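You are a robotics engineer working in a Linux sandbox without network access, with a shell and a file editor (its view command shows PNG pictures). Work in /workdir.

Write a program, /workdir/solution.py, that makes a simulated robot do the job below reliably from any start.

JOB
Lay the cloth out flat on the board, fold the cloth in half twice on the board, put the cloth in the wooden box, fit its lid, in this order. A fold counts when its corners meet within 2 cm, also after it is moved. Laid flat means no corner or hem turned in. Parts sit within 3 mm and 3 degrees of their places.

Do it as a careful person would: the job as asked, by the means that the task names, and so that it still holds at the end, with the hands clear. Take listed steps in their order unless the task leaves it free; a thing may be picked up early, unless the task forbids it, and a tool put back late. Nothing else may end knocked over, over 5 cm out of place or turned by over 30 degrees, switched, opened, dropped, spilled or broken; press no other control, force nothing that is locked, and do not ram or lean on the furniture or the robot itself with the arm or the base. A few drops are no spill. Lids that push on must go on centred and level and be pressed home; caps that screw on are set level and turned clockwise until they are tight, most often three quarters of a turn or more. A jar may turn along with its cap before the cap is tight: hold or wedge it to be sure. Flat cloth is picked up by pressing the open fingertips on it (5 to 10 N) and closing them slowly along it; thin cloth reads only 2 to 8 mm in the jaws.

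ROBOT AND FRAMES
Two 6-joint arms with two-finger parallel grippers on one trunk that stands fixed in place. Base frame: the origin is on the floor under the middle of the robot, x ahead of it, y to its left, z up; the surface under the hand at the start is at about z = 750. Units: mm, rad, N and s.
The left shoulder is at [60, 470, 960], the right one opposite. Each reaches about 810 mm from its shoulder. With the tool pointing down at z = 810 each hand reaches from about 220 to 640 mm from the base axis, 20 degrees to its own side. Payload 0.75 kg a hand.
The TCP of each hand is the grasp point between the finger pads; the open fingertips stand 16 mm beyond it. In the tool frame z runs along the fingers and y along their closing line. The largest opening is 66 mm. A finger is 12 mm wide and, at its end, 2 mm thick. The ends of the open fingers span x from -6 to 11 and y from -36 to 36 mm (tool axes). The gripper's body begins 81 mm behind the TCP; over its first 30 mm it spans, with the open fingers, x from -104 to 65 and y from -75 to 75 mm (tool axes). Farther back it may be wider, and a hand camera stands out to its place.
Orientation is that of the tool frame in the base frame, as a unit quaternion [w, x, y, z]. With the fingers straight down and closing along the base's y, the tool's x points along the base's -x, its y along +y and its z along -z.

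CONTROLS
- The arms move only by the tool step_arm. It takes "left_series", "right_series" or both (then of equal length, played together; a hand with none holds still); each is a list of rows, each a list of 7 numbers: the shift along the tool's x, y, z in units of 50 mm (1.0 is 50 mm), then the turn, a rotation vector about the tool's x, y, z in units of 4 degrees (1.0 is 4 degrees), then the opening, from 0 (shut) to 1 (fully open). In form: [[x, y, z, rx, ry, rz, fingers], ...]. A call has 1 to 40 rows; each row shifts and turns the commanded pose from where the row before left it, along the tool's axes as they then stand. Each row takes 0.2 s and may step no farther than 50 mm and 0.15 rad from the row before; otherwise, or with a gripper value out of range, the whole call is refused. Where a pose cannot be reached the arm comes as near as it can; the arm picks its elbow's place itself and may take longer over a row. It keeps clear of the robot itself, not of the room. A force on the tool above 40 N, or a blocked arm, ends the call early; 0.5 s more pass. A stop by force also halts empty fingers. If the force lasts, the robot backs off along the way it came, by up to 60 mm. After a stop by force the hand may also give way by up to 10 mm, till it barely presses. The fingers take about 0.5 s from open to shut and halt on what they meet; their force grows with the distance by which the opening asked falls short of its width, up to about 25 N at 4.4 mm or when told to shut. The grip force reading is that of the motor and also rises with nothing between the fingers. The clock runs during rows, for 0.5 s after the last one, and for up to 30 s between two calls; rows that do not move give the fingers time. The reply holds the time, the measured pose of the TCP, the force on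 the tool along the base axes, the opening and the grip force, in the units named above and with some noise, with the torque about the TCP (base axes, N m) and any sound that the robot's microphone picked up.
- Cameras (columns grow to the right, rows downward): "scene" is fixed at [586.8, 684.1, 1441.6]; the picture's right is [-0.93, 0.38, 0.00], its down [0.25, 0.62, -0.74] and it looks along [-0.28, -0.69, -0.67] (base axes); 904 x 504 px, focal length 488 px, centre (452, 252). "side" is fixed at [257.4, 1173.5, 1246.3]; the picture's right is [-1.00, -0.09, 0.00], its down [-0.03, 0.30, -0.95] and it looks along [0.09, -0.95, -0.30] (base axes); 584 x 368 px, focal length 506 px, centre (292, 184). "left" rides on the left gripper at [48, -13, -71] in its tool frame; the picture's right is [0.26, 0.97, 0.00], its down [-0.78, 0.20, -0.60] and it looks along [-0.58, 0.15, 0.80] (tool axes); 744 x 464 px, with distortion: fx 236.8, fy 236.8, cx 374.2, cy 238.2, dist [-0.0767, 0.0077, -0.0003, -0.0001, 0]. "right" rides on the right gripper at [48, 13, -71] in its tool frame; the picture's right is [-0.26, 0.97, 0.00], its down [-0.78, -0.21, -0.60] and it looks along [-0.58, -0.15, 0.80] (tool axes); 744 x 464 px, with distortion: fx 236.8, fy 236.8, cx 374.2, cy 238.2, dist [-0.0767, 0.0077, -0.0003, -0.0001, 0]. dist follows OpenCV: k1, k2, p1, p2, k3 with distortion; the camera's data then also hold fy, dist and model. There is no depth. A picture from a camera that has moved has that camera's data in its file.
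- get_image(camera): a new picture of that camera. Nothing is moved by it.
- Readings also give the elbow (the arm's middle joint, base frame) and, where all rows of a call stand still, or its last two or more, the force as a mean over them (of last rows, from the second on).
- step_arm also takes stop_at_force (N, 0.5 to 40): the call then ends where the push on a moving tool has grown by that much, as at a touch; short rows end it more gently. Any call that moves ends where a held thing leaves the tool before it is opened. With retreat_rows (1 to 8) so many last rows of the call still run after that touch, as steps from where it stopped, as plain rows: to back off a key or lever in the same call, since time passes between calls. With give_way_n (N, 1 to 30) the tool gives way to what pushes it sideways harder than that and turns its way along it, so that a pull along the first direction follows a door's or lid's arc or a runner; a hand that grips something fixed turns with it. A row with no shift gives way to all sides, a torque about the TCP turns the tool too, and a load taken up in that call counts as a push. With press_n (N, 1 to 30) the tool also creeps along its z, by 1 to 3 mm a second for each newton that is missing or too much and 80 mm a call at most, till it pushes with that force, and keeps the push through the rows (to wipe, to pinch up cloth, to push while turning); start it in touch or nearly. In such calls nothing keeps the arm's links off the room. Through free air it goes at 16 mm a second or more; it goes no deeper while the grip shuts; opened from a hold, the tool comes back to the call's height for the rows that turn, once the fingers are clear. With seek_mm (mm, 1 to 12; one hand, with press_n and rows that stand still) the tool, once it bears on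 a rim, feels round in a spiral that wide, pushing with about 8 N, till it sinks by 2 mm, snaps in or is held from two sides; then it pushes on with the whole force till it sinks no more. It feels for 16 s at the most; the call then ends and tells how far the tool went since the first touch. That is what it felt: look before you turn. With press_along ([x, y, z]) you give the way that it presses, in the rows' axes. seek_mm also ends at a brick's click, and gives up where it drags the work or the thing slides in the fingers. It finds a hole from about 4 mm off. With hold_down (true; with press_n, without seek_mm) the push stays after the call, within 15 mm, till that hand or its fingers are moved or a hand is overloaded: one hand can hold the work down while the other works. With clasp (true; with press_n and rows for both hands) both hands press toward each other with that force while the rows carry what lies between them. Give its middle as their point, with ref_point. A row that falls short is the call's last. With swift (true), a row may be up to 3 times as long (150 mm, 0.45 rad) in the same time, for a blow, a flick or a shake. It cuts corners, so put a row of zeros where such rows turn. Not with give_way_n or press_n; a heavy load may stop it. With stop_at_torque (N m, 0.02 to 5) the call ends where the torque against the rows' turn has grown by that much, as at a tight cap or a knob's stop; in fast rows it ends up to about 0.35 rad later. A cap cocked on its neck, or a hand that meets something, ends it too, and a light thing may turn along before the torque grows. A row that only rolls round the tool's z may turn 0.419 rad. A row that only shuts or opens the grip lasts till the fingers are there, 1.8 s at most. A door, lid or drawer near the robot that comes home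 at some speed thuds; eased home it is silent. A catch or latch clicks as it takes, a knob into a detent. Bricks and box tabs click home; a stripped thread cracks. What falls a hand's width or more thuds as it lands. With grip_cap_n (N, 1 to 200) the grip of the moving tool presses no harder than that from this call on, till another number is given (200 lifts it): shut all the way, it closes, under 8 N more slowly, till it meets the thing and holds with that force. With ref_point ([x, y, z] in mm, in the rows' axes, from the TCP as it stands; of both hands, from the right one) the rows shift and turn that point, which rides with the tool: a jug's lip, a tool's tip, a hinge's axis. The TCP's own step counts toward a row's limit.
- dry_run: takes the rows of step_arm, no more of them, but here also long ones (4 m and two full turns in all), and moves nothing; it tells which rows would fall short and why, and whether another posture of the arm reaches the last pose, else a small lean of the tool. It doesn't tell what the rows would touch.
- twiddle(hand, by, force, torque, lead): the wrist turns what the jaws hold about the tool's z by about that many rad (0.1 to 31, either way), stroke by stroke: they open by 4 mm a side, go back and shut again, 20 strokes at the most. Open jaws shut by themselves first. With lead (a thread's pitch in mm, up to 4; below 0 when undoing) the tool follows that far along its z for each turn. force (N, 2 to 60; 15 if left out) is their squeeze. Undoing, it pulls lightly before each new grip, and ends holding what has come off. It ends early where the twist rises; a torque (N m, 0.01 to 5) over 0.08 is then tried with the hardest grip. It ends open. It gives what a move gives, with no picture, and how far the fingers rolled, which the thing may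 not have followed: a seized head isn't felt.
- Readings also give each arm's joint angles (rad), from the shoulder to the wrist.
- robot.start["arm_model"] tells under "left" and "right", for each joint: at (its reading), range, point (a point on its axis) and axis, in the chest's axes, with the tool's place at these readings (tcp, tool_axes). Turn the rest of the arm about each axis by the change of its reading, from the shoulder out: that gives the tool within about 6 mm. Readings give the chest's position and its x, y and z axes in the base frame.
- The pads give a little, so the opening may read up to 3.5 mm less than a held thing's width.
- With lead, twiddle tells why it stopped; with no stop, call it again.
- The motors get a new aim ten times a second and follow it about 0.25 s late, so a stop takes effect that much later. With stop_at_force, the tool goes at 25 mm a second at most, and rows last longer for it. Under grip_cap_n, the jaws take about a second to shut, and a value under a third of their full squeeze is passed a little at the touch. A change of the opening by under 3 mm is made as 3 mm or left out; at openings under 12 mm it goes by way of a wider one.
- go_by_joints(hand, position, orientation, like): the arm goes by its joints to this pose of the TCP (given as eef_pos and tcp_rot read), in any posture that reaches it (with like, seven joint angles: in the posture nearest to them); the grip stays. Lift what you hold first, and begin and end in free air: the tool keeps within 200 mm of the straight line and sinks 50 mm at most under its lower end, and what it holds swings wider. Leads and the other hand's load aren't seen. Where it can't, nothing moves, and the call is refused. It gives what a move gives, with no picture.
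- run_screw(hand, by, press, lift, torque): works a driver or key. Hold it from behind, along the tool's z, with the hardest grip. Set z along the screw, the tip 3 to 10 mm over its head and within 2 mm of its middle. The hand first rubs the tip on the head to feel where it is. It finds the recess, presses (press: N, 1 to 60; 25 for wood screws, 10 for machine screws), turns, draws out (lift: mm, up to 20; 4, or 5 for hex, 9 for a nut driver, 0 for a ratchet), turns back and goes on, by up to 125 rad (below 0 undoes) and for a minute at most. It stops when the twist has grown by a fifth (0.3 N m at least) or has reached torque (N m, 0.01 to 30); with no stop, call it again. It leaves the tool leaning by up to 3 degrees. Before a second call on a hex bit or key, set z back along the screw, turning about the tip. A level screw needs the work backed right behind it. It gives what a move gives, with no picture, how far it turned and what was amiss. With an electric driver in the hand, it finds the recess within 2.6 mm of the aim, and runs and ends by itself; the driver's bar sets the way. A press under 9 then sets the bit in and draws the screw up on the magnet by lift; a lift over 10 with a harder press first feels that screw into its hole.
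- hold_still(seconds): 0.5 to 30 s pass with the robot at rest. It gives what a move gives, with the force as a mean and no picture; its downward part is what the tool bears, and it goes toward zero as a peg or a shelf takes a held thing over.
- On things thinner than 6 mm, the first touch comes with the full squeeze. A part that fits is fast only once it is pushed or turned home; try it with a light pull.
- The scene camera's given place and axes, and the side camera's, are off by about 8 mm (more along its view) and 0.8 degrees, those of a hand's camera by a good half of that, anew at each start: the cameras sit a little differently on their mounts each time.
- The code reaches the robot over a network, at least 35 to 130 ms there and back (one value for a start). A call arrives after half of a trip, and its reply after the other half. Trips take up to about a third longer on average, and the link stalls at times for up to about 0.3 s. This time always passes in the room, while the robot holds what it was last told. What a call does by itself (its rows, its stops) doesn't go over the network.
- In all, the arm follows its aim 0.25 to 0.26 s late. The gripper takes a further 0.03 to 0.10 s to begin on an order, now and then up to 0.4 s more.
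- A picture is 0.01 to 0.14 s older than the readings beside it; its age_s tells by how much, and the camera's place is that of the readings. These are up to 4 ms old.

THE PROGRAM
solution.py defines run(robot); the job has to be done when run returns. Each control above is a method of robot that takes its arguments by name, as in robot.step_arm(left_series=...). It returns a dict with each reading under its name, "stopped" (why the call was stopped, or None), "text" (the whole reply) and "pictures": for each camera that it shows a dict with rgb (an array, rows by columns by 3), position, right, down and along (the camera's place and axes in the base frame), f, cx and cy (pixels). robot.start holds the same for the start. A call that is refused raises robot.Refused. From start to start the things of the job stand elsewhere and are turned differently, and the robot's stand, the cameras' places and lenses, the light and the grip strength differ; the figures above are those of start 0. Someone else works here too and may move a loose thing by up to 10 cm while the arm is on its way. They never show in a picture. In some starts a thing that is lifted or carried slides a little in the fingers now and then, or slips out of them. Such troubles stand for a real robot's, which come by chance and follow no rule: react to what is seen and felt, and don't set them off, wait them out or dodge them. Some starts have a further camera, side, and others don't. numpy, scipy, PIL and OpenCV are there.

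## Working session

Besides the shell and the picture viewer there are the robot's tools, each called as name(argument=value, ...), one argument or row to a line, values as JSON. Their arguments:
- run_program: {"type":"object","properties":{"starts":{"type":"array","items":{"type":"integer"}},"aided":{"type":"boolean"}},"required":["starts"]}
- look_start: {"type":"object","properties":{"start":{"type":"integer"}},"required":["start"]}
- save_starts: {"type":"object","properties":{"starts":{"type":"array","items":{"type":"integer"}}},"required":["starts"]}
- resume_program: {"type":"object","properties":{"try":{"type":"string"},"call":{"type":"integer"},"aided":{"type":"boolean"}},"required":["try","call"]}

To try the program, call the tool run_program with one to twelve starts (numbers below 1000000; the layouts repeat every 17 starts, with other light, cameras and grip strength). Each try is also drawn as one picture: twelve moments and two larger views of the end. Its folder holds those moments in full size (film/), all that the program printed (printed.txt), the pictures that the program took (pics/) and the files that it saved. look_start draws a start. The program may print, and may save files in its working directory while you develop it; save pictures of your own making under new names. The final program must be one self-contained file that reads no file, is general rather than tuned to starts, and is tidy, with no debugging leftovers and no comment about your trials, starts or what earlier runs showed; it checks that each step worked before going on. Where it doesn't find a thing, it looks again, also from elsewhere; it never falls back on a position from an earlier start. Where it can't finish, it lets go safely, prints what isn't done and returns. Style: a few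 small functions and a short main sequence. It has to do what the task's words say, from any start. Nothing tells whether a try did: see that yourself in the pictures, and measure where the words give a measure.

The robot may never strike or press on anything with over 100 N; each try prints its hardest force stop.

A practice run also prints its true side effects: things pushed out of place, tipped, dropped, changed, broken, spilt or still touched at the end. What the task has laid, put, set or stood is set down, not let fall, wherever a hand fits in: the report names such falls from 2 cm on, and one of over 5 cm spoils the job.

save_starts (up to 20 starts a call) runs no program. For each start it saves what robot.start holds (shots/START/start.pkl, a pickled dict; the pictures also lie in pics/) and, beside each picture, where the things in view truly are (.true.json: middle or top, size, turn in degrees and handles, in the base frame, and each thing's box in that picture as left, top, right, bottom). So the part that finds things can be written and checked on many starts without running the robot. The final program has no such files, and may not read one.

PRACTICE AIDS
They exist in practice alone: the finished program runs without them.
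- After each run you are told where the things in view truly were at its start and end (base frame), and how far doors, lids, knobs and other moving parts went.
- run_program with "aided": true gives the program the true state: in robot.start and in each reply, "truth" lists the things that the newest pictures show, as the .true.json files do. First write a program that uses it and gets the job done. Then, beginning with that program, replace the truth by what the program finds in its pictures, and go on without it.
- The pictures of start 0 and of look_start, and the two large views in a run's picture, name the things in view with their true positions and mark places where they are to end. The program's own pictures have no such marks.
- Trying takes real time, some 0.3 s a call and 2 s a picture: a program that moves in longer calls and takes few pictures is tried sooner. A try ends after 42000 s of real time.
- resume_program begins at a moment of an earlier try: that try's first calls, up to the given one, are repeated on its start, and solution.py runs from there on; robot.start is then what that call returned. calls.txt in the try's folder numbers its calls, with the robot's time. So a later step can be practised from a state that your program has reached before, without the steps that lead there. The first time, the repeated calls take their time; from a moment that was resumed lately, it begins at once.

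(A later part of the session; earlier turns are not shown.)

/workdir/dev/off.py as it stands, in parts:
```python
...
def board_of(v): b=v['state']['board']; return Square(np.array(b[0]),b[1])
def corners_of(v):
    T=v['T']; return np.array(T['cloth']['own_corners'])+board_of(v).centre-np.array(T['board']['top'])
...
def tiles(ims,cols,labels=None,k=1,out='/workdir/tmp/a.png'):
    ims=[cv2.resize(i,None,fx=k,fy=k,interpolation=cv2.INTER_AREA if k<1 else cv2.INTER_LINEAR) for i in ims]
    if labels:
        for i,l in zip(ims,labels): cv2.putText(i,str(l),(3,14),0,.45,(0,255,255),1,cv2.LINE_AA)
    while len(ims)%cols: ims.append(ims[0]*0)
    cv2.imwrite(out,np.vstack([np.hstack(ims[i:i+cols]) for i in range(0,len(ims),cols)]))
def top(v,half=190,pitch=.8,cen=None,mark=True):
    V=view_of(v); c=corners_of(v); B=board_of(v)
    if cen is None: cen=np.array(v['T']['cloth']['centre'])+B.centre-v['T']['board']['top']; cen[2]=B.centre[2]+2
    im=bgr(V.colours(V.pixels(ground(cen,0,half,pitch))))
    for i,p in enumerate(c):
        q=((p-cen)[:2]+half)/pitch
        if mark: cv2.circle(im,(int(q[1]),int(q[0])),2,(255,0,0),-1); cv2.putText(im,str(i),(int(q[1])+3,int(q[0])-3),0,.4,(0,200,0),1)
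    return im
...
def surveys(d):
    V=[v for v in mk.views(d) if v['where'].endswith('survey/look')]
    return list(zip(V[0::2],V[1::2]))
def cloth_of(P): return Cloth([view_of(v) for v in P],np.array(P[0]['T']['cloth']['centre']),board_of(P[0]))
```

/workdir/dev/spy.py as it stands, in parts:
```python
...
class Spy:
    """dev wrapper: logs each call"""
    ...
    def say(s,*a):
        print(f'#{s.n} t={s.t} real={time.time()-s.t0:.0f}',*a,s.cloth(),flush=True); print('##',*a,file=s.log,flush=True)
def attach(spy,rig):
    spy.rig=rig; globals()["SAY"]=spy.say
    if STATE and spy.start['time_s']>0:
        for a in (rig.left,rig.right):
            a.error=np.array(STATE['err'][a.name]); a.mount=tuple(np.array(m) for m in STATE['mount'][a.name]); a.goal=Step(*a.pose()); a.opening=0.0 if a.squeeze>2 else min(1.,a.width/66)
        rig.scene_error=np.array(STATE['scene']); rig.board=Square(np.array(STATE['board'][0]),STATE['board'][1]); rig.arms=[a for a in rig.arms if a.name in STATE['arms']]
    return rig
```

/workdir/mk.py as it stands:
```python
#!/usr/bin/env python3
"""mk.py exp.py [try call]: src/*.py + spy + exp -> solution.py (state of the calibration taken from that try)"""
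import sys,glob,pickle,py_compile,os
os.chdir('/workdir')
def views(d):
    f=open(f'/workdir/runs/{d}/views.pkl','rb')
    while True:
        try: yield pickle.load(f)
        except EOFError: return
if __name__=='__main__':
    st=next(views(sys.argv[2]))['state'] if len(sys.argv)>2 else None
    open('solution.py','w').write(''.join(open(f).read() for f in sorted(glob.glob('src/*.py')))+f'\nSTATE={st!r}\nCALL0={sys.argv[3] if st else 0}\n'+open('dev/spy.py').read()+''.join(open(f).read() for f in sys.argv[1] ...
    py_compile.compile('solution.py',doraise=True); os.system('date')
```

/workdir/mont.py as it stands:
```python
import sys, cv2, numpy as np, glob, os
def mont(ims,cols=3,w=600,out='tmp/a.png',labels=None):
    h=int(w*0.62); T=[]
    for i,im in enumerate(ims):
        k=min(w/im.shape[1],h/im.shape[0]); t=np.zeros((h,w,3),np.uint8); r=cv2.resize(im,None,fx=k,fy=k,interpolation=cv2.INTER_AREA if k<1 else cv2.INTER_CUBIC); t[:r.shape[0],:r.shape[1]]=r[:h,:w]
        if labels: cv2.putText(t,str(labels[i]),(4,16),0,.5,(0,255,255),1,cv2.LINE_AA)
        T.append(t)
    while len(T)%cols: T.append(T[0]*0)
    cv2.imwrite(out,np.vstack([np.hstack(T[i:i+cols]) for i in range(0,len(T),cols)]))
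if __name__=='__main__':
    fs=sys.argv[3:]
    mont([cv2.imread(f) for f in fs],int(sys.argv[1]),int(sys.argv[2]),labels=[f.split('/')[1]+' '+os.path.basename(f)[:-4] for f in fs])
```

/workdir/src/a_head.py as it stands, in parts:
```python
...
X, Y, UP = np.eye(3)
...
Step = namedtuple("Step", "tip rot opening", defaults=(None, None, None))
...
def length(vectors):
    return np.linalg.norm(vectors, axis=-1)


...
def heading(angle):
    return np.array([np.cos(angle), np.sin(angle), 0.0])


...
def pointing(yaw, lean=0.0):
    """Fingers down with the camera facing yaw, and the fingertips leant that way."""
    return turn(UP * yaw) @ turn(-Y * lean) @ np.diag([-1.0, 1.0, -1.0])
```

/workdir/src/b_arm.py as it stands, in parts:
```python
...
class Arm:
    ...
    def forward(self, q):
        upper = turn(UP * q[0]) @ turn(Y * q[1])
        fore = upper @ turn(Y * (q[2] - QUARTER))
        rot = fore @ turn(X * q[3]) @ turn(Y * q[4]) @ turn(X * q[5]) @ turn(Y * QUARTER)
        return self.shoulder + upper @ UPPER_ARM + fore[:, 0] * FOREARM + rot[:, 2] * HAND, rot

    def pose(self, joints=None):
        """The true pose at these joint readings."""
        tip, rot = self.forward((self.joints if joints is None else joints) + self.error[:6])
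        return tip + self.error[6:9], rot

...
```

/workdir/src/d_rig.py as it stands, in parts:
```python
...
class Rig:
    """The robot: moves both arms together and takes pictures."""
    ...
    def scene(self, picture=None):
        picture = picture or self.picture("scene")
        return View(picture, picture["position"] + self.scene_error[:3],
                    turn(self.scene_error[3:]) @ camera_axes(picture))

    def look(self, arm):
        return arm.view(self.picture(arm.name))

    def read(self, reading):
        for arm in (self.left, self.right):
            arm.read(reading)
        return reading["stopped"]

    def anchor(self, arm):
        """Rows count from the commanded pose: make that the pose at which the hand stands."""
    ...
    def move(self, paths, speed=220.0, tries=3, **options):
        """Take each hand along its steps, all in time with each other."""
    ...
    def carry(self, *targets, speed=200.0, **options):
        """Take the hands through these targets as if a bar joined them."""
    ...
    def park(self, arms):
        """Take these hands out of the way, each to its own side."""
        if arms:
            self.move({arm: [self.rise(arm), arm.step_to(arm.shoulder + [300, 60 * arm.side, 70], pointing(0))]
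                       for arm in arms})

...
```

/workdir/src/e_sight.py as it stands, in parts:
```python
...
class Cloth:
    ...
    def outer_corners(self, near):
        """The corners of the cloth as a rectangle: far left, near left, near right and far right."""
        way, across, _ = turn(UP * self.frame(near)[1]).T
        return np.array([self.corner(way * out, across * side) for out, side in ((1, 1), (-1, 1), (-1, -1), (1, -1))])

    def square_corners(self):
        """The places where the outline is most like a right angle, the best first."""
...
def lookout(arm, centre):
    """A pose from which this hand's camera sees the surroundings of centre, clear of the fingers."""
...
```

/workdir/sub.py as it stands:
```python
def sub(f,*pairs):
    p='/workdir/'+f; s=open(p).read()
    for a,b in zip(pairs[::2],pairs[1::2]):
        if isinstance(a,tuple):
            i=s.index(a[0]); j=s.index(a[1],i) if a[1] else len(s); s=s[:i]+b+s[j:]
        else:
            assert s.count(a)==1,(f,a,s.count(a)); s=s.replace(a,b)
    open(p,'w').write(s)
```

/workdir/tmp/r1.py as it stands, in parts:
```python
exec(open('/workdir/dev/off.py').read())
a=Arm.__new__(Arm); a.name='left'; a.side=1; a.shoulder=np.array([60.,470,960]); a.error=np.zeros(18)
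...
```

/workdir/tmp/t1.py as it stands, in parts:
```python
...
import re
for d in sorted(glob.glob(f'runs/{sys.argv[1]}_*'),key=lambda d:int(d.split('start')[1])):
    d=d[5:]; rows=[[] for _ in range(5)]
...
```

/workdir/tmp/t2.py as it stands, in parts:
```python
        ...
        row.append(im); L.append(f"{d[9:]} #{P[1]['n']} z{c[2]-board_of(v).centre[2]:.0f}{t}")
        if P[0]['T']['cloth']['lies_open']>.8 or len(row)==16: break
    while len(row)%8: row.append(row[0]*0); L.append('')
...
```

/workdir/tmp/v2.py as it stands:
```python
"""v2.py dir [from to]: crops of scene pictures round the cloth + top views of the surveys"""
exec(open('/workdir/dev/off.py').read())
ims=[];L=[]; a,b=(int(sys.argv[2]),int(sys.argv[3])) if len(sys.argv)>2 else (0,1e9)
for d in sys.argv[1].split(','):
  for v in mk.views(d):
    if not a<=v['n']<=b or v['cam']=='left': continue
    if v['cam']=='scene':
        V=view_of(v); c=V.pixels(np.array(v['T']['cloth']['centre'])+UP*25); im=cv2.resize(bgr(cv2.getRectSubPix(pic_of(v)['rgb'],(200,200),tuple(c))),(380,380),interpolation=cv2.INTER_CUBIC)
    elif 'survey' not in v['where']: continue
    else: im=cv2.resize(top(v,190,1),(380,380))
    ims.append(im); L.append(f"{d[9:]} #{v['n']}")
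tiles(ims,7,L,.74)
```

```bash
cd /workdir && ./pq 063; cat > tmp/v1.py <<'E'
"""v1.py RUN [starts]: top views at each survey / trail look with the corners found"""
exec(open('/workdir/dev/off.py').read())
rows=[]
for d in sorted(glob.glob(f'runs/{sys.argv[1]}_*'),key=lambda d:int(d.split('start')[1])):
    s=d.split('start')[1]; r=[]
    if len(sys.argv)>2 and s not in sys.argv[2:]: continue
    G=[[v] for v in mk.views(d[5:]) if v['where'].endswith('trail/look')]+[P for P in surveys(d[5:]) if 'spread' in P[0]['where'] or P[0]['where'].startswith('find')][1:]
    for P in sorted(G,key=lambda P:P[0]['n'])[:12]:
        C=cloth_of(P); half,p=(130,.8) if len(P)==1 else (227.5,1.4); cs=C.square_corners(); cen=C.cells.mean(0) if len(P)>1 else P[0]['T']['board']['top']*np.array([0,.5,1])+[375,(60 if P[0]['cam']=='left' else -60),0]
        im=top(P[0],half,p,cen)[:325,:325].copy(); f=lambda x:tuple(int(k) for k in (((x-cen)[:2]+half)/p)[::-1])
        for c in cs:
            if c.misfit<.09:
                for k in (1,-1): cv2.line(im,f(c.place),f(c.place+heading(c.inward+k*.785)*60),(0,200,0),1)
        cv2.putText(im,f"{s} #{P[-1]['n']} {C.share:.2f}",(3,14),0,.45,(0,255,255),1,cv2.LINE_AA); r.append(im)
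    rows.append(r+[r[0]*0]*(-len(r)%6))
tiles(sum(rows,[]),6,k=min(1,6/sum(len(r)//6 for r in rows)))
E
python3 tmp/v1.py 063
```

```text
== 0
#21 flat? 0.22 [132. 216. 85. 183.] 24.8 442 [0.012, 0.059, 0.088, 0.099, 0.107]
#26 pinched left 2.1 [32. 106.]
#33 trailed [(([356., 0.]), 97, 0.092, ([16., 22.]))]
#38 trailed [(([361., -14.]), 97, 0.013, ([13., 40.]))]
#42 pinched right 3 [10. 15.]
#49 trailed [(([372., 63.]), 249, 0.024, ([9., 110.])), (([298., 42.]), 321, 0.051, ([70., 124.]))]
#60 pinched hem left 1.5
#66 span 294
#72 flat? 0.49 [367. 91. 373. 46.] 10.4 186 [0.009, 0.022, 0.034, 0.103, 0.106]
#76 pinched pair [(2.4, ([24., 121.])), (2.4, ([19., 111.]))] 8 232 1
#87 flat? 0.95 [294. 306. 308. 307.] 15.6 185 [0.009, 0.011, 0.037, 0.055]
#91 pinched pair [(2.4, ([27., 219.])), (3, ([8., 249.]))] 29 248 1
#102 flat? 0.95 [308. 308. 310. 299.] 19.9 183 [0.008, 0.011, 0.032, 0.069]
== 2
#21 flat? 0.19 [211. 82. 174. 120.] 20.9 480 [0.06, 0.061, 0.075, 0.083, 0.105]
#26 pinched left 5.7 [52. 54.]
#33 trailed [(([383., 35.]), 141, 0.139, ([31., 124.])), (([310., 29.]), 49, 0.14, ([44., 141.]))]
#38 trailed []
#43 trailed []
#44 TROUBLE [4.2, 66.1]
no corner of the cloth came free
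#50 flat? 0.13 [175. 65. 176. 61.] 14.1 147 [0.079, 0.084, 0.085, 0.087, 0.108]
#55 pinched left 2.3 [49. 98.]
#62 trailed [(([310., 20.]), 45, 0.07, ([75., 111.])), (([381., -52.]), 65, 0.096, ([11., 132.]))]
#67 trailed [(([413., -75.]), 101, 0.022, ([8., 147.]))]
#71 pinched right 2.7 [13. 106.]
#78 trailed [(([298., 24.]), 305, 0.125, ([105., 105.])), (([334., 110.]), 269, 0.127, ([22., 154.]))]
#83 trailed [(([380., 75.]), 289, 0.008, ([7., 88.]))]
#87 pinched hem left 1.9
#89 span 231
#95 flat? 0.59 [200. 257. 234. 265.] 19 151 [0.006, 0.031, 0.063, 0.107]
#100 pinched left 1.9 [58. 106.]
#107 trailed [(([393., -59.]), 137, 0.062, ([110., 118.]))]
#112 trailed [(([371., -107.]), 105, 0.083, ([74., 176.]))]
#117 trailed [(([375., -62.]), 137, 0.087, ([88., 120.]))]
#118 TROUBLE [1.9, 65.7]
no corner of the cloth came free
#124 flat? 0.25 [124. 139. 196. 222.] 12 150 [0.037, 0.062, 0.109, 0.113, 0.136]
== 6
#21 flat? 0.2 [223. 78. 193. 94.] 14.1 504 [0.042, 0.063, 0.09, 0.11, 0.132]
#26 pinched left 2.5 [31. 116.]
#33 trailed [(([266., -35.]), 53, 0.02, ([41., 108.]))]
#37 pinched right 2.9 [16. 84.]
#44 trailed [(([362., 47.]), 269, 0.015, ([29., 109.]))]
#62 pinched hem left 10.3
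#65 span 248
#71 flat? 0.62 [314. 138. 329. 249.] 22.5 217 [0.007, 0.011, 0.04, 0.069]
#82 pinched pair [(2.5, ([22., 128.])), (2.3, ([18., 182.]))] -1 239 1
#93 flat? 0.98 [307. 309. 311. 314.] 4.1 192 [0.006, 0.012, 0.012, 0.014]
== 12
#21 flat? 0.18 [111. 207. 60. 186.] 16.3 431 [0.035, 0.079, 0.097, 0.128, 0.129]
#26 pinched left 2.2 [52. 99.]
#33 trailed [(([328., -46.]), 97, 0.093, ([57., 90.]))]
#38 trailed [(([301., -55.]), 57, 0.035, ([32., 127.]))]
#42 pinched right 3.4 [21. 102.]
#49 trailed [(([418., 16.]), 253, 0.124, ([56., 151.]))]
#54 trailed [(([449., 19.]), 221, 0.084, ([32., 153.]))]
#59 trailed [(([433., -9.]), 225, 0.083, ([25., 145.]))]
#60 TROUBLE [66, 2.5]
no corner of the cloth came free
#66 flat? 0.18 [138. 167. 60. 159.] 9.8 103 [0.028, 0.034, 0.081, 0.137]
#71 pinched left 2.5 [31. 69.]
#78 trailed [(([449., -123.]), 117, 0.104, ([26., 126.]))]
#83 trailed [(([388., -95.]), 93, 0.087, ([23., 58.]))]
#88 trailed [(([406., -131.]), 61, 0.096, ([22., 118.]))]
#89 TROUBLE [2.2, 66]
no corner of the cloth came free
#95 flat? 0.2 [170. 109. 218. 125.] 34.1 178 [0.08, 0.092, 0.096, 0.126]
#100 pinched left 3.4 [61. 77.]
#107 trailed []
#112 trailed []
#117 trailed []
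#118 TROUBLE [3.4, 66]
no corner of the cloth came free
#124 flat? 0.14 [70. 135. 167. 112.] 17.4 102 [0.096, 0.122, 0.124]
```

View /workdir/tmp/a.png

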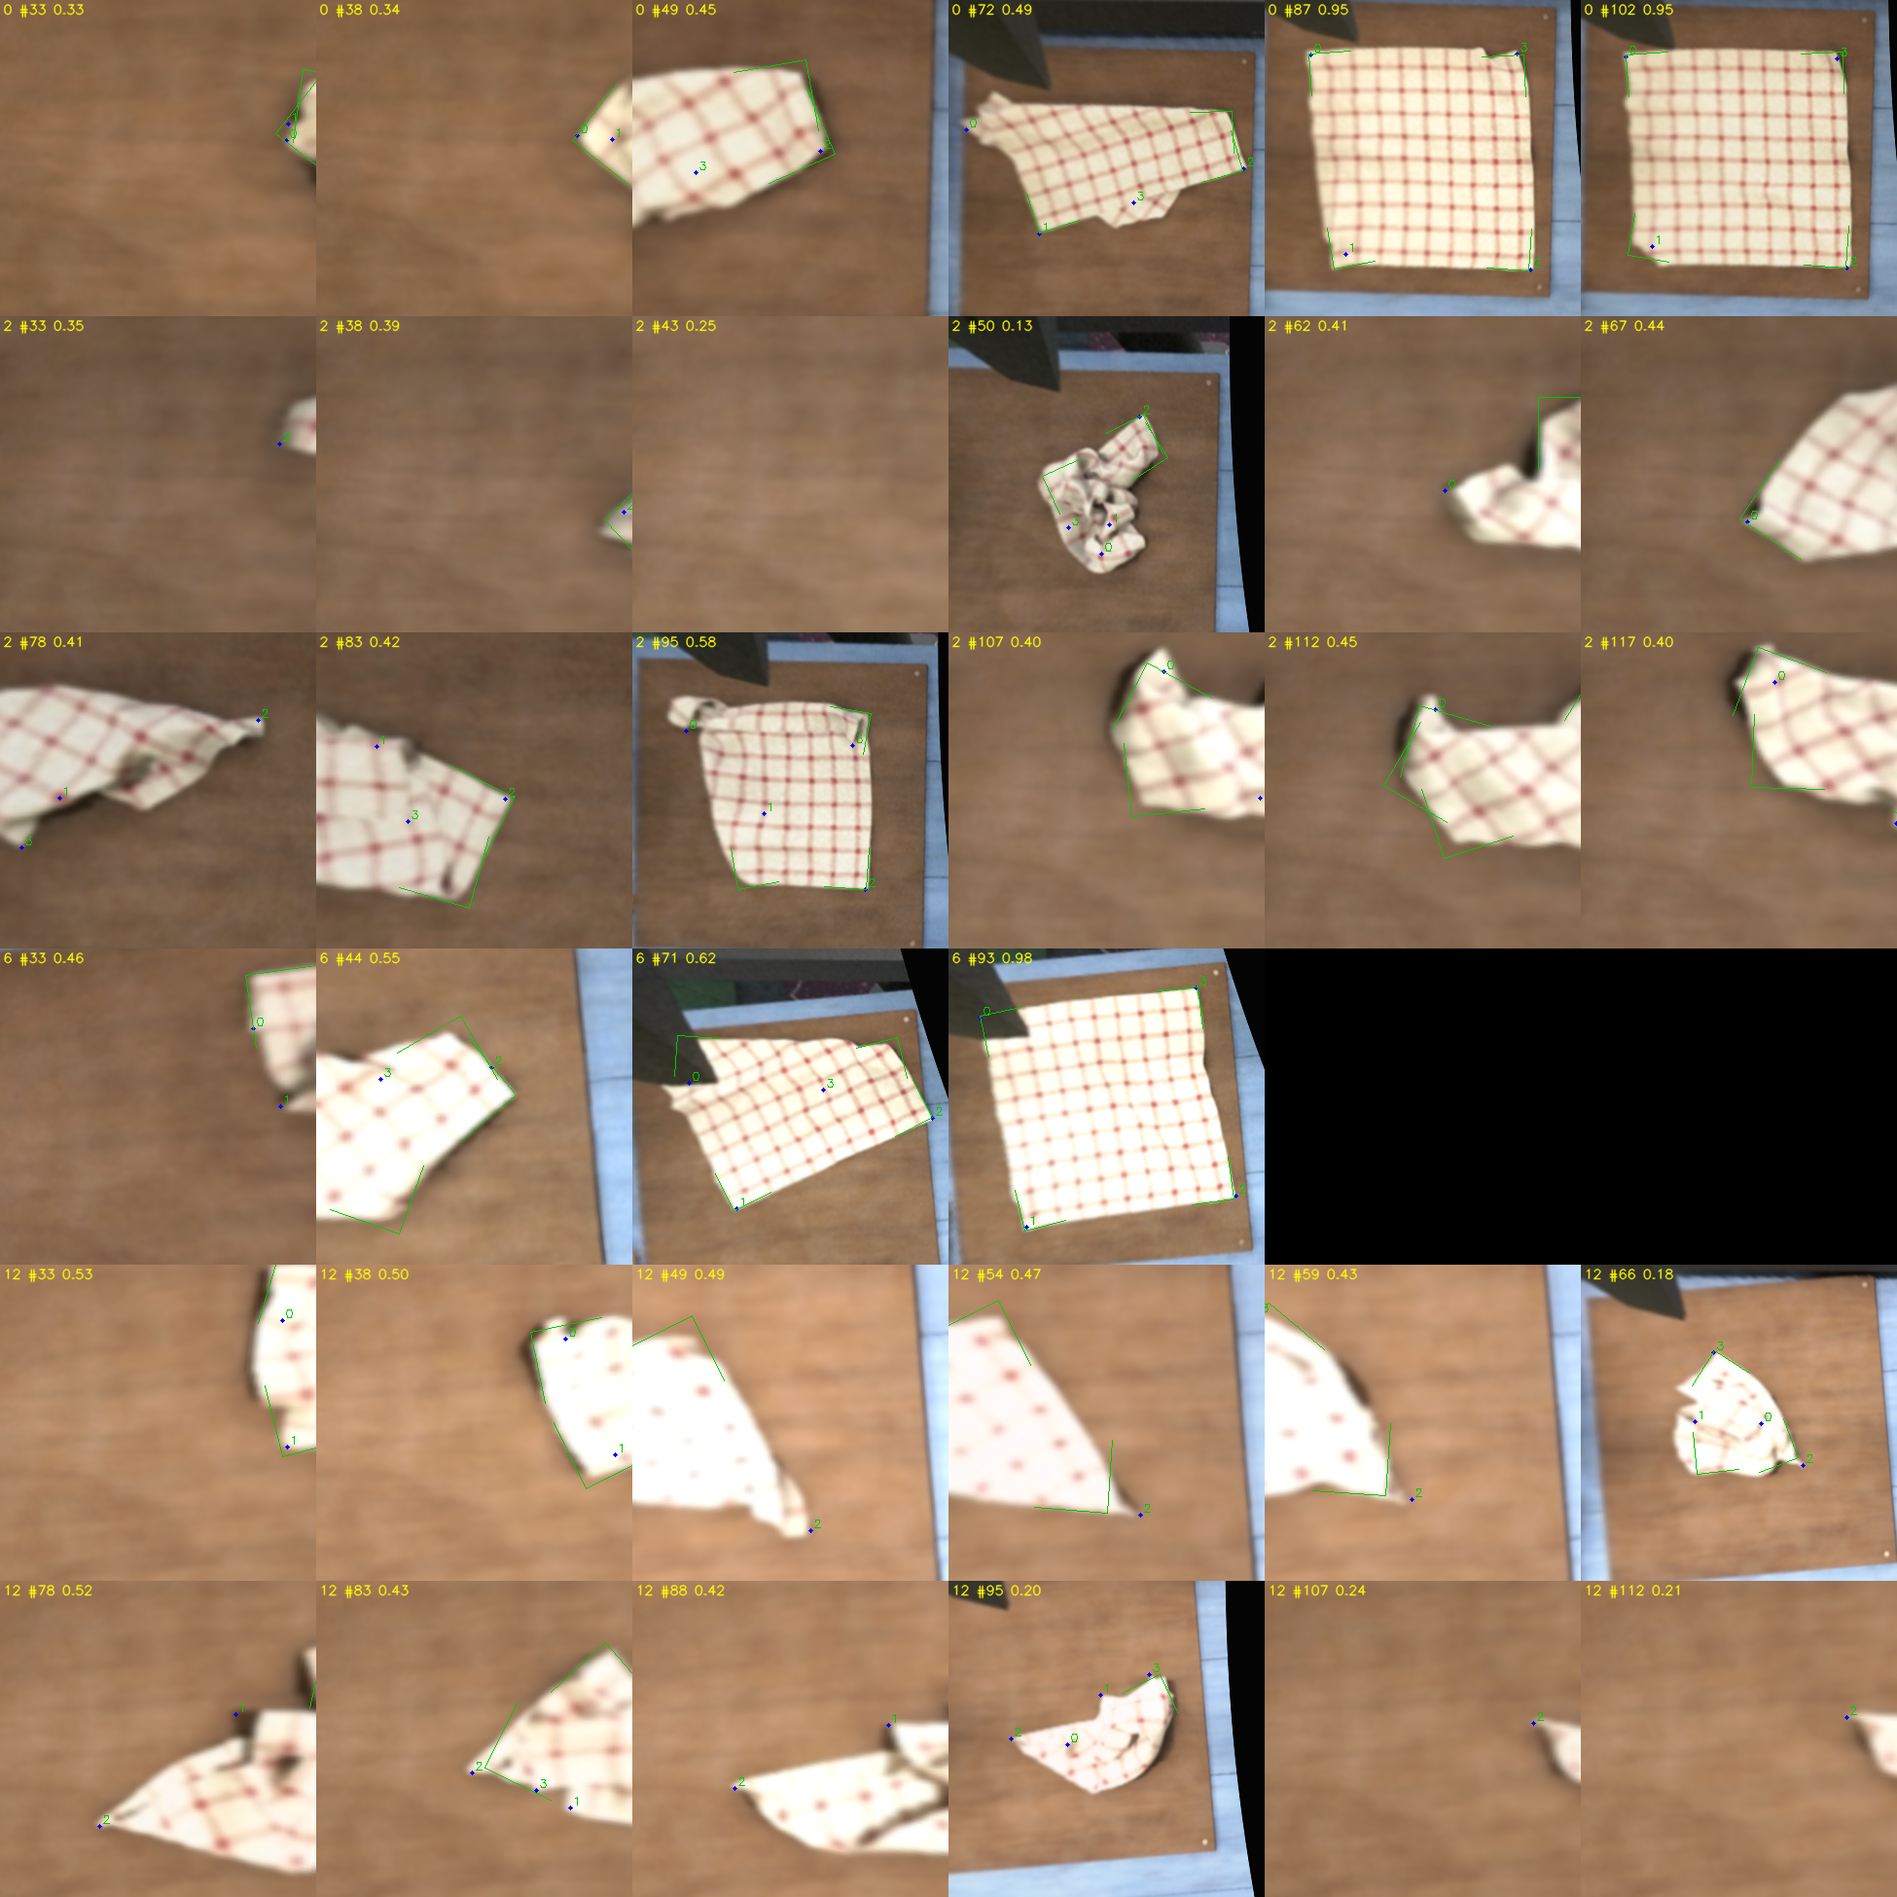

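```bash
cd /workdir; ./lg 063_start0 73 84 | grep -v '^ l' | cut -c1-150; cat > dev/e27.py <<'E'
def shake(rig,arms,way,pattern):
    for a in arms:
        if a.aim is None: rig.anchor(a)
    r=rig.robot.step_arm(swift=True,**{a.name+'_series':[[*(way*k@a.forward(a.aim)[1]/50),0,0,0,0.] for k in pattern] for a in arms})
    SAY('shaken',rig.read(r),[a.width for a in arms])
def run(robot):
    spy=Spy(robot); rig=attach(spy,Rig(spy))
    try:
        arm,other,way=rig.left,rig.right,Y; z=rig.board.centre[2]; rot=pointing(-.7)
        for d,pat in ((X,[0]),(Y,[70]+[-140,140]*6+[-110,70,-40,10]),(UP,[70]+[-140,140]*6+[-70]),(X,[100]+[-100,-100,100,100]*4+[-100])):
            rig.park([other])
            rig.carry({arm:Step(np.array([400,150,z+300.]),rot)},{arm:Step(np.array([400,100,z+470.]),rot)})
            shake(rig,[arm],d,pat); rig.scene()
            rig.carry({arm:Step(np.array([350,-165,z+440.]),rot)}); rig.scene()
            rig.carry({arm:Step(np.array([375,195,z+100.]),rot)},speed=130)
            rig.move({other:[lookout(other,np.array([375,-60,z])),Step()]}); trail(rig,other)
    except Exception: import traceback; spy.say(traceback.format_exc()[-700:])
    print(' '*3000)
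def trail(rig,a): rig.look(a)
E
./mk.py dev/e27.py 063_start2 100
sed -i "s/(60 if P\[0\]\['cam'\]=='left' else -60)/(0 if P[0]['cam']=='left' else 20)/" tmp/v1.py
```

```text
73 spread/lay_flat/pinch t=177.8 
 r [429.6 -144. 859.9] e=[-0.5 -1.7 -0.9] F=[2.0, 1.0, 2.1] w=44.1 g=0.0 lean=6
74 spread/lay_flat/pinch t=179.8 
 r [430.4 -143.1 757.5] e=[0.4 -0.8 -0.3] F=[0.5, 0.4, 2.3] w=44.1 g=0.0 lean=6
75 spread/lay_flat/pinch/press t=182.0 
 r [431.5 -142.3 750.9] e=[1.5 0. -6.9] F=[-2.2, -3.2, 10.4] w=44.1 g=0.4 lean=7
76 spread/lay_flat/pinch/press t=186.8 
 r [424.6 -133.1 750.6] e=[-7. 9.2 -0.3] F=[-5.0, -1.1, 8.5] w=2.4 g=25.1 lean=7
## pinched pair [(2.4, array([24., 121.])), (2.4, array([19., 111.]))] 8 232 1
77 go_by_joints spread/lay_flat/carry/anchor t=187.6 
78 go_by_joints spread/lay_flat/carry/anchor t=188.4 
 r [423.3 -131.9 750.8] e=[-1.2 1.3 0.2] F=[-0.4, -0.4, -0.7] w=2.4 g=24.2 lean=6
79 spread/lay_flat/carry t=190.6 
 r [399.7 -155.6 949.8] e=[-6.9 9.6 -1. ] F=[-0.4, 6.0, -3.1] w=2.4 g=25.5 lean=6
80 spread/lay_flat/lay_down/carry t=193.4 
 r [202.9 -155.4 1070.7] e=[-3.1 1.8 0.4] F=[1.2, 4.2, -3.1] w=2.4 g=25.0 lean=-0
81 spread/lay_flat/lay_down/carry t=199.7 
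 r [547.1 -162.1 761. ] e=[-0.9 3.5 4.2] F=[-11.1, -5.6, 1.2] w=2.4 g=25.2 lean=0
82 spread/lay_flat/press t=202.8 
 r [546.7 -180.6 750.1] e=[-1.2 -15. -6.7] F=[9.1, 7.6, 6.7] w=40.5 g=0.9 lean=1
83 go_by_joints spread/find_cloth/survey/anchor t=203.7 
84 go_by_joints spread/find_cloth/survey/anchor t=204.5 
 r [546.9 -180.9 750.1] e=[0.2 -0.3 0. ] F=[4.5, 2.9, -0.2] w=40.2 g=0.3 lean=1
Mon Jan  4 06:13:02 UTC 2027
```

resume_program(
  try="063_start2",
  call=100,
  aided=true,
)

```text
start 2: the program ran to its end; ended at 339 s after 40 calls; force stops 0; side effects: paste cloth is still touched; picture: runs/064_start2/film.png
truly, at the start (base frame, mm): cloth middle [427.0, 351.0, 755.0], its own corners [[405.0, 417.0, 734.0], [342.0, 364.0, 741.0], [535.0, 308.0, 734.0], [442.0, 409.0, 734.0]], 22% lying open; board top [421.0, -32.0, 739.0], turned -91.0 degrees; cloth box top [324.0, -381.0, 739.0], turned -91.0 degrees; wooden lid middle [600.0, -383.0, 755.0], turned -117.0 degrees; wooden box middle [324.0, -381.0, 755.0], turned -91.0 degrees
truly, at the end (base frame, mm): cloth middle [385.0, 65.0, 1049.0], its own corners [[335.0, 28.0, 857.0], [399.0, 35.0, 970.0], [422.0, 15.0, 1205.0], [429.0, 84.0, 973.0]], 12% lying open; board top [421.0, -32.0, 739.0], turned -91.0 degrees; cloth box top [324.0, -381.0, 739.0], turned -91.0 degrees; wooden lid middle [600.0, -383.0, 755.0], turned -117.0 degrees; wooden box middle [324.0, -381.0, 755.0], turned -91.0 degrees
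```

```bash
cd /workdir && ./pc 064_start2; grep -B3 -A1 ' shake ' runs/064_start2/log.txt | grep -v cloth | cut -c1-120; python3 tmp/v1.py 064; cp tmp/a.png tmp/b.png; python3 tmp/v2.py 064_start2; python3 -c "
import cv2,numpy as np
a,b=[cv2.imread(f'/workdir/tmp/{k}.png') for k in 'ab']; w=min(a.shape[1],b.shape[1]); cv2.imwrite('/workdir/tmp/a.png',np.vstack([a[:281,:w],b[:,:w]]))"
```

```text
#107 shaken None [1.9] [[318,115,855],[423,87,966],[430,58,1196],[424,158,970]] open=0.12 top=1229.0
#116 shaken None [1.9] [[295,-43,881],[392,-2,972],[427,22,1203],[418,44,972]] open=0.14 top=1236.0
#125 shaken None [1.9] [[331,34,856],[397,39,969],[421,18,1203],[424,88,971]] open=0.12 top=1235.0
#134 shaken None [1.9] [[332,32,856],[398,37,969],[421,17,1203],[427,86,971]] open=0.12 top=1235.0
106  carry t=287.3 
     l [ 400.6  100.8 1207.9] e=[ 0.6  0.8 -0.8] F=[4.9, -6.6, 5.9] w=1.9 g=27.7 lean=30
107  shake t=288.1 
     l [ 400.6  100.8 1207.9] e=[ 0.6  0.8 -0.8] F=[4.5, -4.4, 3.4] w=1.9 g=27.9 lean=30
--
115  carry t=308.6 
     l [ 401.1  100.9 1205.9] e=[ 1.1  0.9 -2.8] F=[4.9, -4.1, 2.9] w=1.9 g=27.9 lean=29
116  shake t=310.2 
     l [ 392.3   63.6 1212.5] e=[ -7.7 -36.4   3.8] F=[-2.7, 3.4, -2.4] w=1.9 g=27.9 lean=31
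--
     l [ 391.    61.  1213.6] e=[ -9.  -39.    4.9] F=[-3.5, 3.8, -4.0] w=1.9 g=27.5 lean=31
     TEXT left hand out of reach, approached as far as the arm can: row 1 (row 1: the arm is stretched; short by 37.0 mm
125  shake t=321.5 
     l [ 391.1   61.2 1214.3] e=[ -8.9 -38.8   5.6] F=[-2.3, 3.0, -1.7] w=1.9 g=28.3 lean=31
--
133  carry t=332.0 
     l [ 390.8   59.2 1213.8] e=[ -9.2 -40.8   5.1] F=[0.0, 0.9, 0.2] w=1.9 g=28.0 lean=31
     TEXT left hand out of reach, approached as far as the arm can: row 1 (row 1: the arm is stretched; short by 47.0 mm
134  shake t=332.8 
     l [ 391.5   60.  1213.7] e=[ -8.5 -40.    5. ] F=[-1.3, 0.7, 0.4] w=1.9 g=27.2 lean=31
```

View /workdir/tmp/a.png

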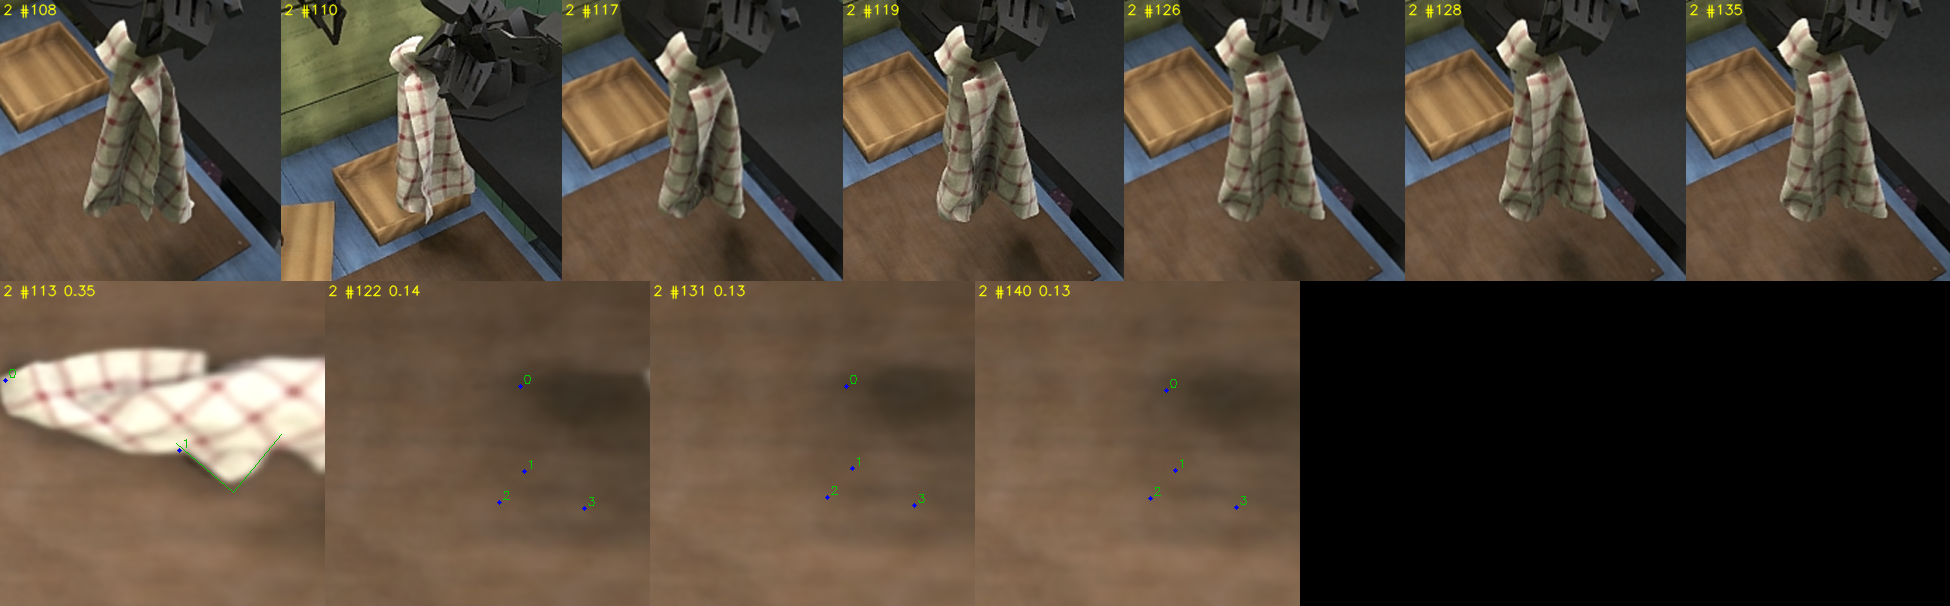

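```bash
cd /workdir && python3 - <<'E'
from sub import sub
sub('dev/e27.py',"[a.width for a in arms])\n","[a.width for a in arms])\n    for a in arms: a.aim,a.goal=None,Step(*a.pose())\n","np.array([400,100,z+470.])","np.array([360,230,z+470.])")
E
./mk.py dev/e27.py 063_start2 100
```

```text
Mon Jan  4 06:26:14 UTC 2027
```

resume_program(
  try="063_start2",
  call=100,
  aided=true,
)

```text
start 2: the program ran to its end; ended at 380 s after 44 calls; force stops 0; side effects: paste cloth is still touched; picture: runs/065_start2/film.png
truly, at the start (base frame, mm): cloth middle [427.0, 351.0, 755.0], its own corners [[405.0, 417.0, 734.0], [342.0, 364.0, 741.0], [535.0, 308.0, 734.0], [442.0, 409.0, 734.0]], 22% lying open; board top [421.0, -32.0, 739.0], turned -91.0 degrees; cloth box top [324.0, -381.0, 739.0], turned -91.0 degrees; wooden lid middle [600.0, -383.0, 755.0], turned -117.0 degrees; wooden box middle [324.0, -381.0, 755.0], turned -91.0 degrees
truly, at the end (base frame, mm): cloth middle [358.0, 85.0, 768.0], its own corners [[360.0, -102.0, 742.0], [400.0, 71.0, 740.0], [414.0, 170.0, 808.0], [386.0, 111.0, 740.0]], 31% lying open; board top [421.0, -32.0, 739.0], turned -91.0 degrees; cloth box top [324.0, -381.0, 739.0], turned -91.0 degrees; wooden lid middle [600.0, -383.0, 755.0], turned -117.0 degrees; wooden box middle [324.0, -381.0, 755.0], turned -91.0 degrees; myrrh jar middle [790.0, 216.0, 771.0], turned -111.0 degrees; clove jar middle [792.0, 311.0, 788.0], turned -96.0 degrees; juniper jar middle [803.0, 114.0, 780.0], turned -103.0 degrees
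```

```bash
cd /workdir && ./pc 065_start2; grep -A2 ' shake ' runs/065_start2/log.txt | grep -v cloth | cut -c1-120; python3 tmp/v1.py 065
```

```text
#107 shaken None [1.9] [[282,234,864],[393,223,961],[400,201,1185],[320,284,982]] open=0.11 top=1225.0
#117 shaken None [1.9] [[327,98,867],[396,167,959],[395,141,1184],[397,199,982]] open=0.14 top=1224.0
#127 shaken None [1.9] [[333,179,888],[375,216,983],[385,195,1209],[399,256,1008]] open=0.11 top=1250.0
#137 shaken None [1.9] [[427,195,858],[465,241,960],[449,198,1182],[492,258,988]] open=0.11 top=1223.0
107  shake t=288.0 
     l [ 360.2  231.4 1210.3] e=[0.2 1.4 1.6] F=[4.2, -3.0, 3.3] w=1.9 g=27.7 lean=9
--
117  shake t=316.0 
     l [ 362.9  175.6 1209.9] e=[  2.9 -54.4   1.2] F=[-4.3, 4.2, -6.4] w=1.9 g=28.0 lean=10
     TEXT left hand out of reach, approached as far as the arm can: row 8 (row 8: joint 5 at its end (1 is at the should
--
127  shake t=339.5 
     l [ 358.5  232.4 1235.3] e=[-1.5  2.4 26.6] F=[-6.4, 4.4, -9.3] w=1.9 g=28.0 lean=10
     TEXT left hand out of reach, approached as far as the arm can: row 1 (row 1: joint 5 at its end (1 is at the should
--
137  shake t=363.9 
     l [ 420.1  233.8 1208.9] e=[60.1  3.8  0.2] F=[-4.7, 2.7, -9.6] w=1.9 g=27.5 lean=11
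     TEXT left hand out of reach, approached as far as the arm can: row 1 (row 1: joint 5 at its end (1 is at the should
```

View /workdir/tmp/a.png

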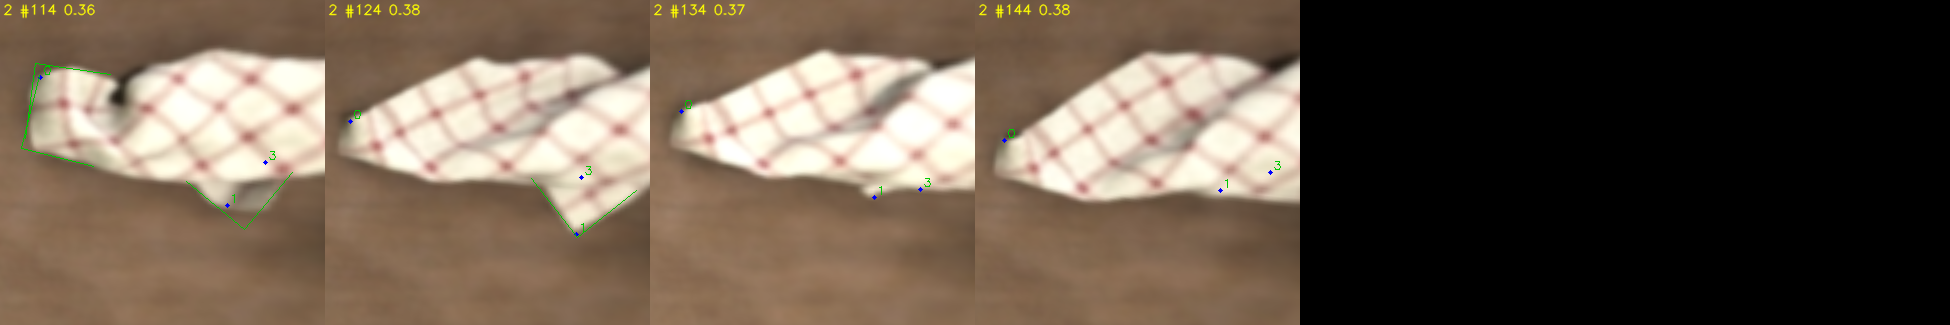

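```bash
cd /workdir
cat > tmp/t3.py <<'E'
"""t3.py DIR a b: nearest true corner relative to each moved hand"""
import sys,re,numpy as np
d,a,b=sys.argv[1],int(sys.argv[2]),int(sys.argv[3]); C=None; R=[]
for l in open(f'/workdir/runs/{d}/log.txt'):
    if l[0].isdigit(): R.append([int(l.split()[0]),l.split(' t=')[0].split('/',1)[-1].strip(),{},C])
    elif l.startswith('     cloth'): C=R[-1][3]=np.array(eval(l[11:l.index(' open')]))
    elif l[5:7] in ('l ','r '): R[-1][2][l[5]]=np.array(l[8:l.index(']')].split(),float)
for n,w,H,C in R:
    if a<=n<=b and H and 'anchor' not in w: print(n,w[-24:],*[f"{k}{p.round().astype(int).tolist()}{(C-p)[np.linalg.norm(C-p,axis=1).argmin()].round().astype(int).tolist()}" for k,p in H.items()])
E
python3 tmp/t3.py 063_start0 74 86; python3 tmp/t3.py 063_start6 73 92; for d in runs/056_* runs/057_* runs/058_*; do grep -m1 -A40 '## grab' $d/log.txt | grep -m3 -E '^     cloth' | tail -1 | cut -c1-100; done
```

```text
74 lay_flat/pinch l[358, 92, 758][2, 42, -7] r[430, -143, 758][24, -18, -6]
75 lay_flat/pinch/press l[360, 91, 752][2, 41, -1] r[432, -142, 751][24, -18, 0]
76 lay_flat/pinch/press l[358, 87, 750][7, 23, 1] r[425, -133, 751][18, -3, 0]
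79 lay_flat/carry l[330, 64, 952][11, 15, -14] r[400, -156, 950][11, 12, -15]
80 lay_flat/lay_down/carry l[210, 72, 1069][10, 8, -15] r[203, -155, 1071][11, 4, -16]
81 lay_flat/lay_down/carry l[555, 62, 759][13, 19, -8] r[547, -162, 761][8, 16, -10]
82 lay_flat/press l[556, 76, 755][15, 40, -4] r[547, -181, 750][1, 36, 1]
85 find_cloth/survey l[419, 144, 1116][-159, -52, -353] r[418, -236, 1118][-157, 31, -361]
73 lay_flat/pinch l[373, 83, 762][-4, 36, -9] r[479, -150, 762][20, -12, -9]
74 lay_flat/pinch/press l[374, 81, 756][-4, 36, -3] r[480, -149, 753][20, -11, 0]
75 lay_flat/pinch/press l[374, 82, 755][3, 22, -2] r[480, -149, 754][13, -1, 0]
76 lay_flat/pinch/press l[374, 82, 755][3, 22, -2] r[480, -149, 754][13, -1, 0]
77 lay_flat/pinch/press l[374, 82, 755][3, 22, -2] r[480, -149, 754][13, -1, 0]
79 lay_flat/pinch r[481, -146, 787][20, -4, -34]
80 lay_flat/pinch r[479, -149, 762][22, -1, -9]
81 lay_flat/pinch/press r[481, -148, 754][21, -1, -1]
82 lay_flat/pinch/press r[478, -141, 754][17, 6, -1]
85 lay_flat/carry l[336, 52, 956][10, 19, -12] r[440, -167, 956][17, 3, -1]
86 lay_flat/lay_down/carry l[204, 28, 1074][15, 14, -11] r[227, -208, 1073][17, -8, -1]
87 lay_flat/lay_down/carry l[547, 62, 763][11, 18, -10] r[570, -177, 763][16, -2, -3]
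88 lay_flat/press l[541, 78, 760][8, 36, -7] r[573, -192, 754][19, 3, 0]
91 find_cloth/survey l[377, 113, 1122][-129, -59, -364] r[426, -261, 1122][-134, 5, -369]
     cloth [[371, 10, 1088], [407, -10, 1093], [439, 59, 1219], [413, 75, 1199]] open=0.12 top=1350.
     cloth [[397, 28, 1111], [385, 23, 1078], [398, 9, 1166], [422, 19, 1214]] open=0.12 top=1342.0
     cloth [[425, 130, 1221], [374, 32, 1072], [435, 42, 1181], [382, 79, 1232]] open=0.14 top=1350.
     cloth [[439, 125, 1153], [400, 21, 1078], [421, 13, 1209], [404, 37, 1258]] open=0.12 top=1361.
     cloth [[325, 35, 1140], [433, 6, 1047], [412, 60, 1147], [342, 53, 1262]] open=0.15 top=1344.0
     cloth [[397, 77, 1111], [359, -4, 1060], [408, 54, 1196], [416, 58, 1245]] open=0.12 top=1347.0
     cloth [[366, 132, 1215], [398, 76, 1123], [428, 31, 1058], [418, 92, 1254]] open=0.11 top=1346.
     cloth [[437, 113, 1200], [424, 53, 1131], [469, 47, 1084], [416, 103, 1255]] open=0.11 top=1331
     cloth [[405, 417, 734], [342, 364, 741], [538, 308, 734], [442, 409, 734]] open=0.23 top=820.0
     cloth [[374, 85, 978], [494, 125, 1065], [393, 122, 1232], [384, 134, 1102]] open=0.13 top=1319
     cloth [[367, 161, 1120], [420, 50, 1075], [429, 73, 1187], [404, 120, 1229]] open=0.12 top=1341
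     cloth [[400, 57, 1095], [356, 87, 1044], [424, 108, 1122], [391, 130, 1178]] open=0.13 top=1322
     cloth [[405, 157, 1119], [431, 72, 1102], [459, 135, 1211], [437, 92, 1253]] open=0.12 top=1353
     cloth [[433, 117, 1125], [379, 28, 1081], [469, 93, 1209], [424, 101, 1242]] open=0.11 top=1346
```

```bash
cd /workdir && cat > tmp/t4.py <<'E'
exec(open('/workdir/dev/off.py').read())
for run in ('049','050','054'):
  for d in sorted(glob.glob(f'runs/{run}_*'),key=lambda d:int(d.split('start')[1])):
    d=d[5:]; first=None; O=[]
    for l in open(f'runs/{d}/log.txt'):
        if l[0].isdigit(): w=l
        if l.startswith('     l '): p=np.array(l[8:l.index(']')].split(),float)
        if l.startswith('     cloth') and 'shake_out/lay_down' in w: first=(p[2]-np.array(eval(l[11:l.index(' open')]))[:,2]).astype(int); break
    for P in surveys(d):
        if 'spread' not in P[0]['where'] or P[0]['T']['cloth']['lies_open']<.88: continue
        C=cloth_of(P); oc=C.outer_corners(board_of(P[0]).yaw); tc=corners_of(P[0]); O.append([int(length((oc-t)[:,:2]).min()) for t in tc])
        if len(O)>=5: break
    print(d,first,O[0] if O else '',np.min(O,0) if O else '')
E
python3 tmp/t4.py
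```

```text
049_start0 [112  73 147  64] [9, 10, 4, 12] [1 6 1 3]
049_start1 [350 246  17 204] [2, 6, 8, 5] [2 1 3 3]
049_start2 [ 13 -23 218 203] [6, 7, 14, 15] [ 3  7  2 12]
049_start3 [ 29 -27 228 115] [6, 3, 14, 44] [ 2  3  1 13]
049_start5 [-11 -14 226 238] [6, 2, 15, 29] [ 6  2 15 26]
049_start6 [211 122  97 188] [16, 26, 3, 30] [ 5  2  0 29]
049_start7 [153 184 125 107] [0, 8, 8, 0] [0 4 7 0]
049_start8 [-25 -26 209 116] [4, 3, 4, 32] [ 3  3  4 22]
049_start9 [  1 109 295 169] [7, 10, 7, 40] [7 2 2 0]
049_start11 [322 218   0 180] [3, 0, 6, 10] [2 0 2 3]
049_start13 [-32  14 215 118] [20, 22, 5, 4] [4 5 5 4]
049_start16 [  2 140 285 169]  
050_start0 [158 169  99  83] [4, 2, 3, 4] [3 2 3 2]
050_start1 [395 281  10 240] [2, 28, 8, 27] [ 2  8  2 27]
050_start2 [  8 -23 218 212] [4, 31, 1, 9] [ 0 10  1  5]
050_start3 [358 277 -17 214] [2, 4, 0, 5] [2 4 0 2]
050_start5 [ 12 185 264 -27] [6, 21, 2, 5] [ 2 11  2  3]
050_start6 [246 106  93 217] [2, 8, 28, 32] [ 2  3  5 10]
050_start8 [-32  -6 209 107] [5, 14, 9, 1] [ 4 12  8  0]
050_start10 [354 233   2 216] [30, 13, 11, 9] [4 9 4 8]
050_start12 [ 13  -8 211 122] [2, 26, 18, 6] [ 2 19 10  1]
050_start14 [119   3 231 279]  
050_start15 [  1  30 253 167] [3, 4, 7, 3] [3 2 0 3]
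050_start16 [  0 210 321 175] [12, 63, 4, 4] [ 1 49  4  3]
054_start0 [155 127 114  97] [11, 1, 10, 27] [11  1 10 27]
054_start1 [404 285  11 246] [11, 4, 5, 6] [0 3 5 6]
054_start2 [350 226  -2 204] [3, 5, 3, 15] [ 2  1  3 12]
054_start3 [143 -11 252 308] [0, 20, 24, 29] [0 9 5 2]
054_start5 [-14  -3 227 162] [10, 4, 4, 6] [3 4 3 1]
054_start6 [232 130  37 196] [14, 5, 6, 17] [12  5  2 14]
054_start8 [-39 -10 210 147] [31, 12, 0, 24] [2 4 0 3]
054_start10 [ 49 -13 230 256] [14, 5, 0, 10] [4 4 0 3]
054_start12 [ -3  27 222 124] [2, 3, 17, 23] [2 2 2 4]
054_start14 [ 24  -5 223 234] [3, 5, 18, 52] [3 2 9 7]
054_start15 [  5 213 342 215] [8, 7, 8, 3] [6 7 2 3]
054_start16 [  1 200 299 178] [2, 16, 6, 22] [ 0  3  0 13]
```

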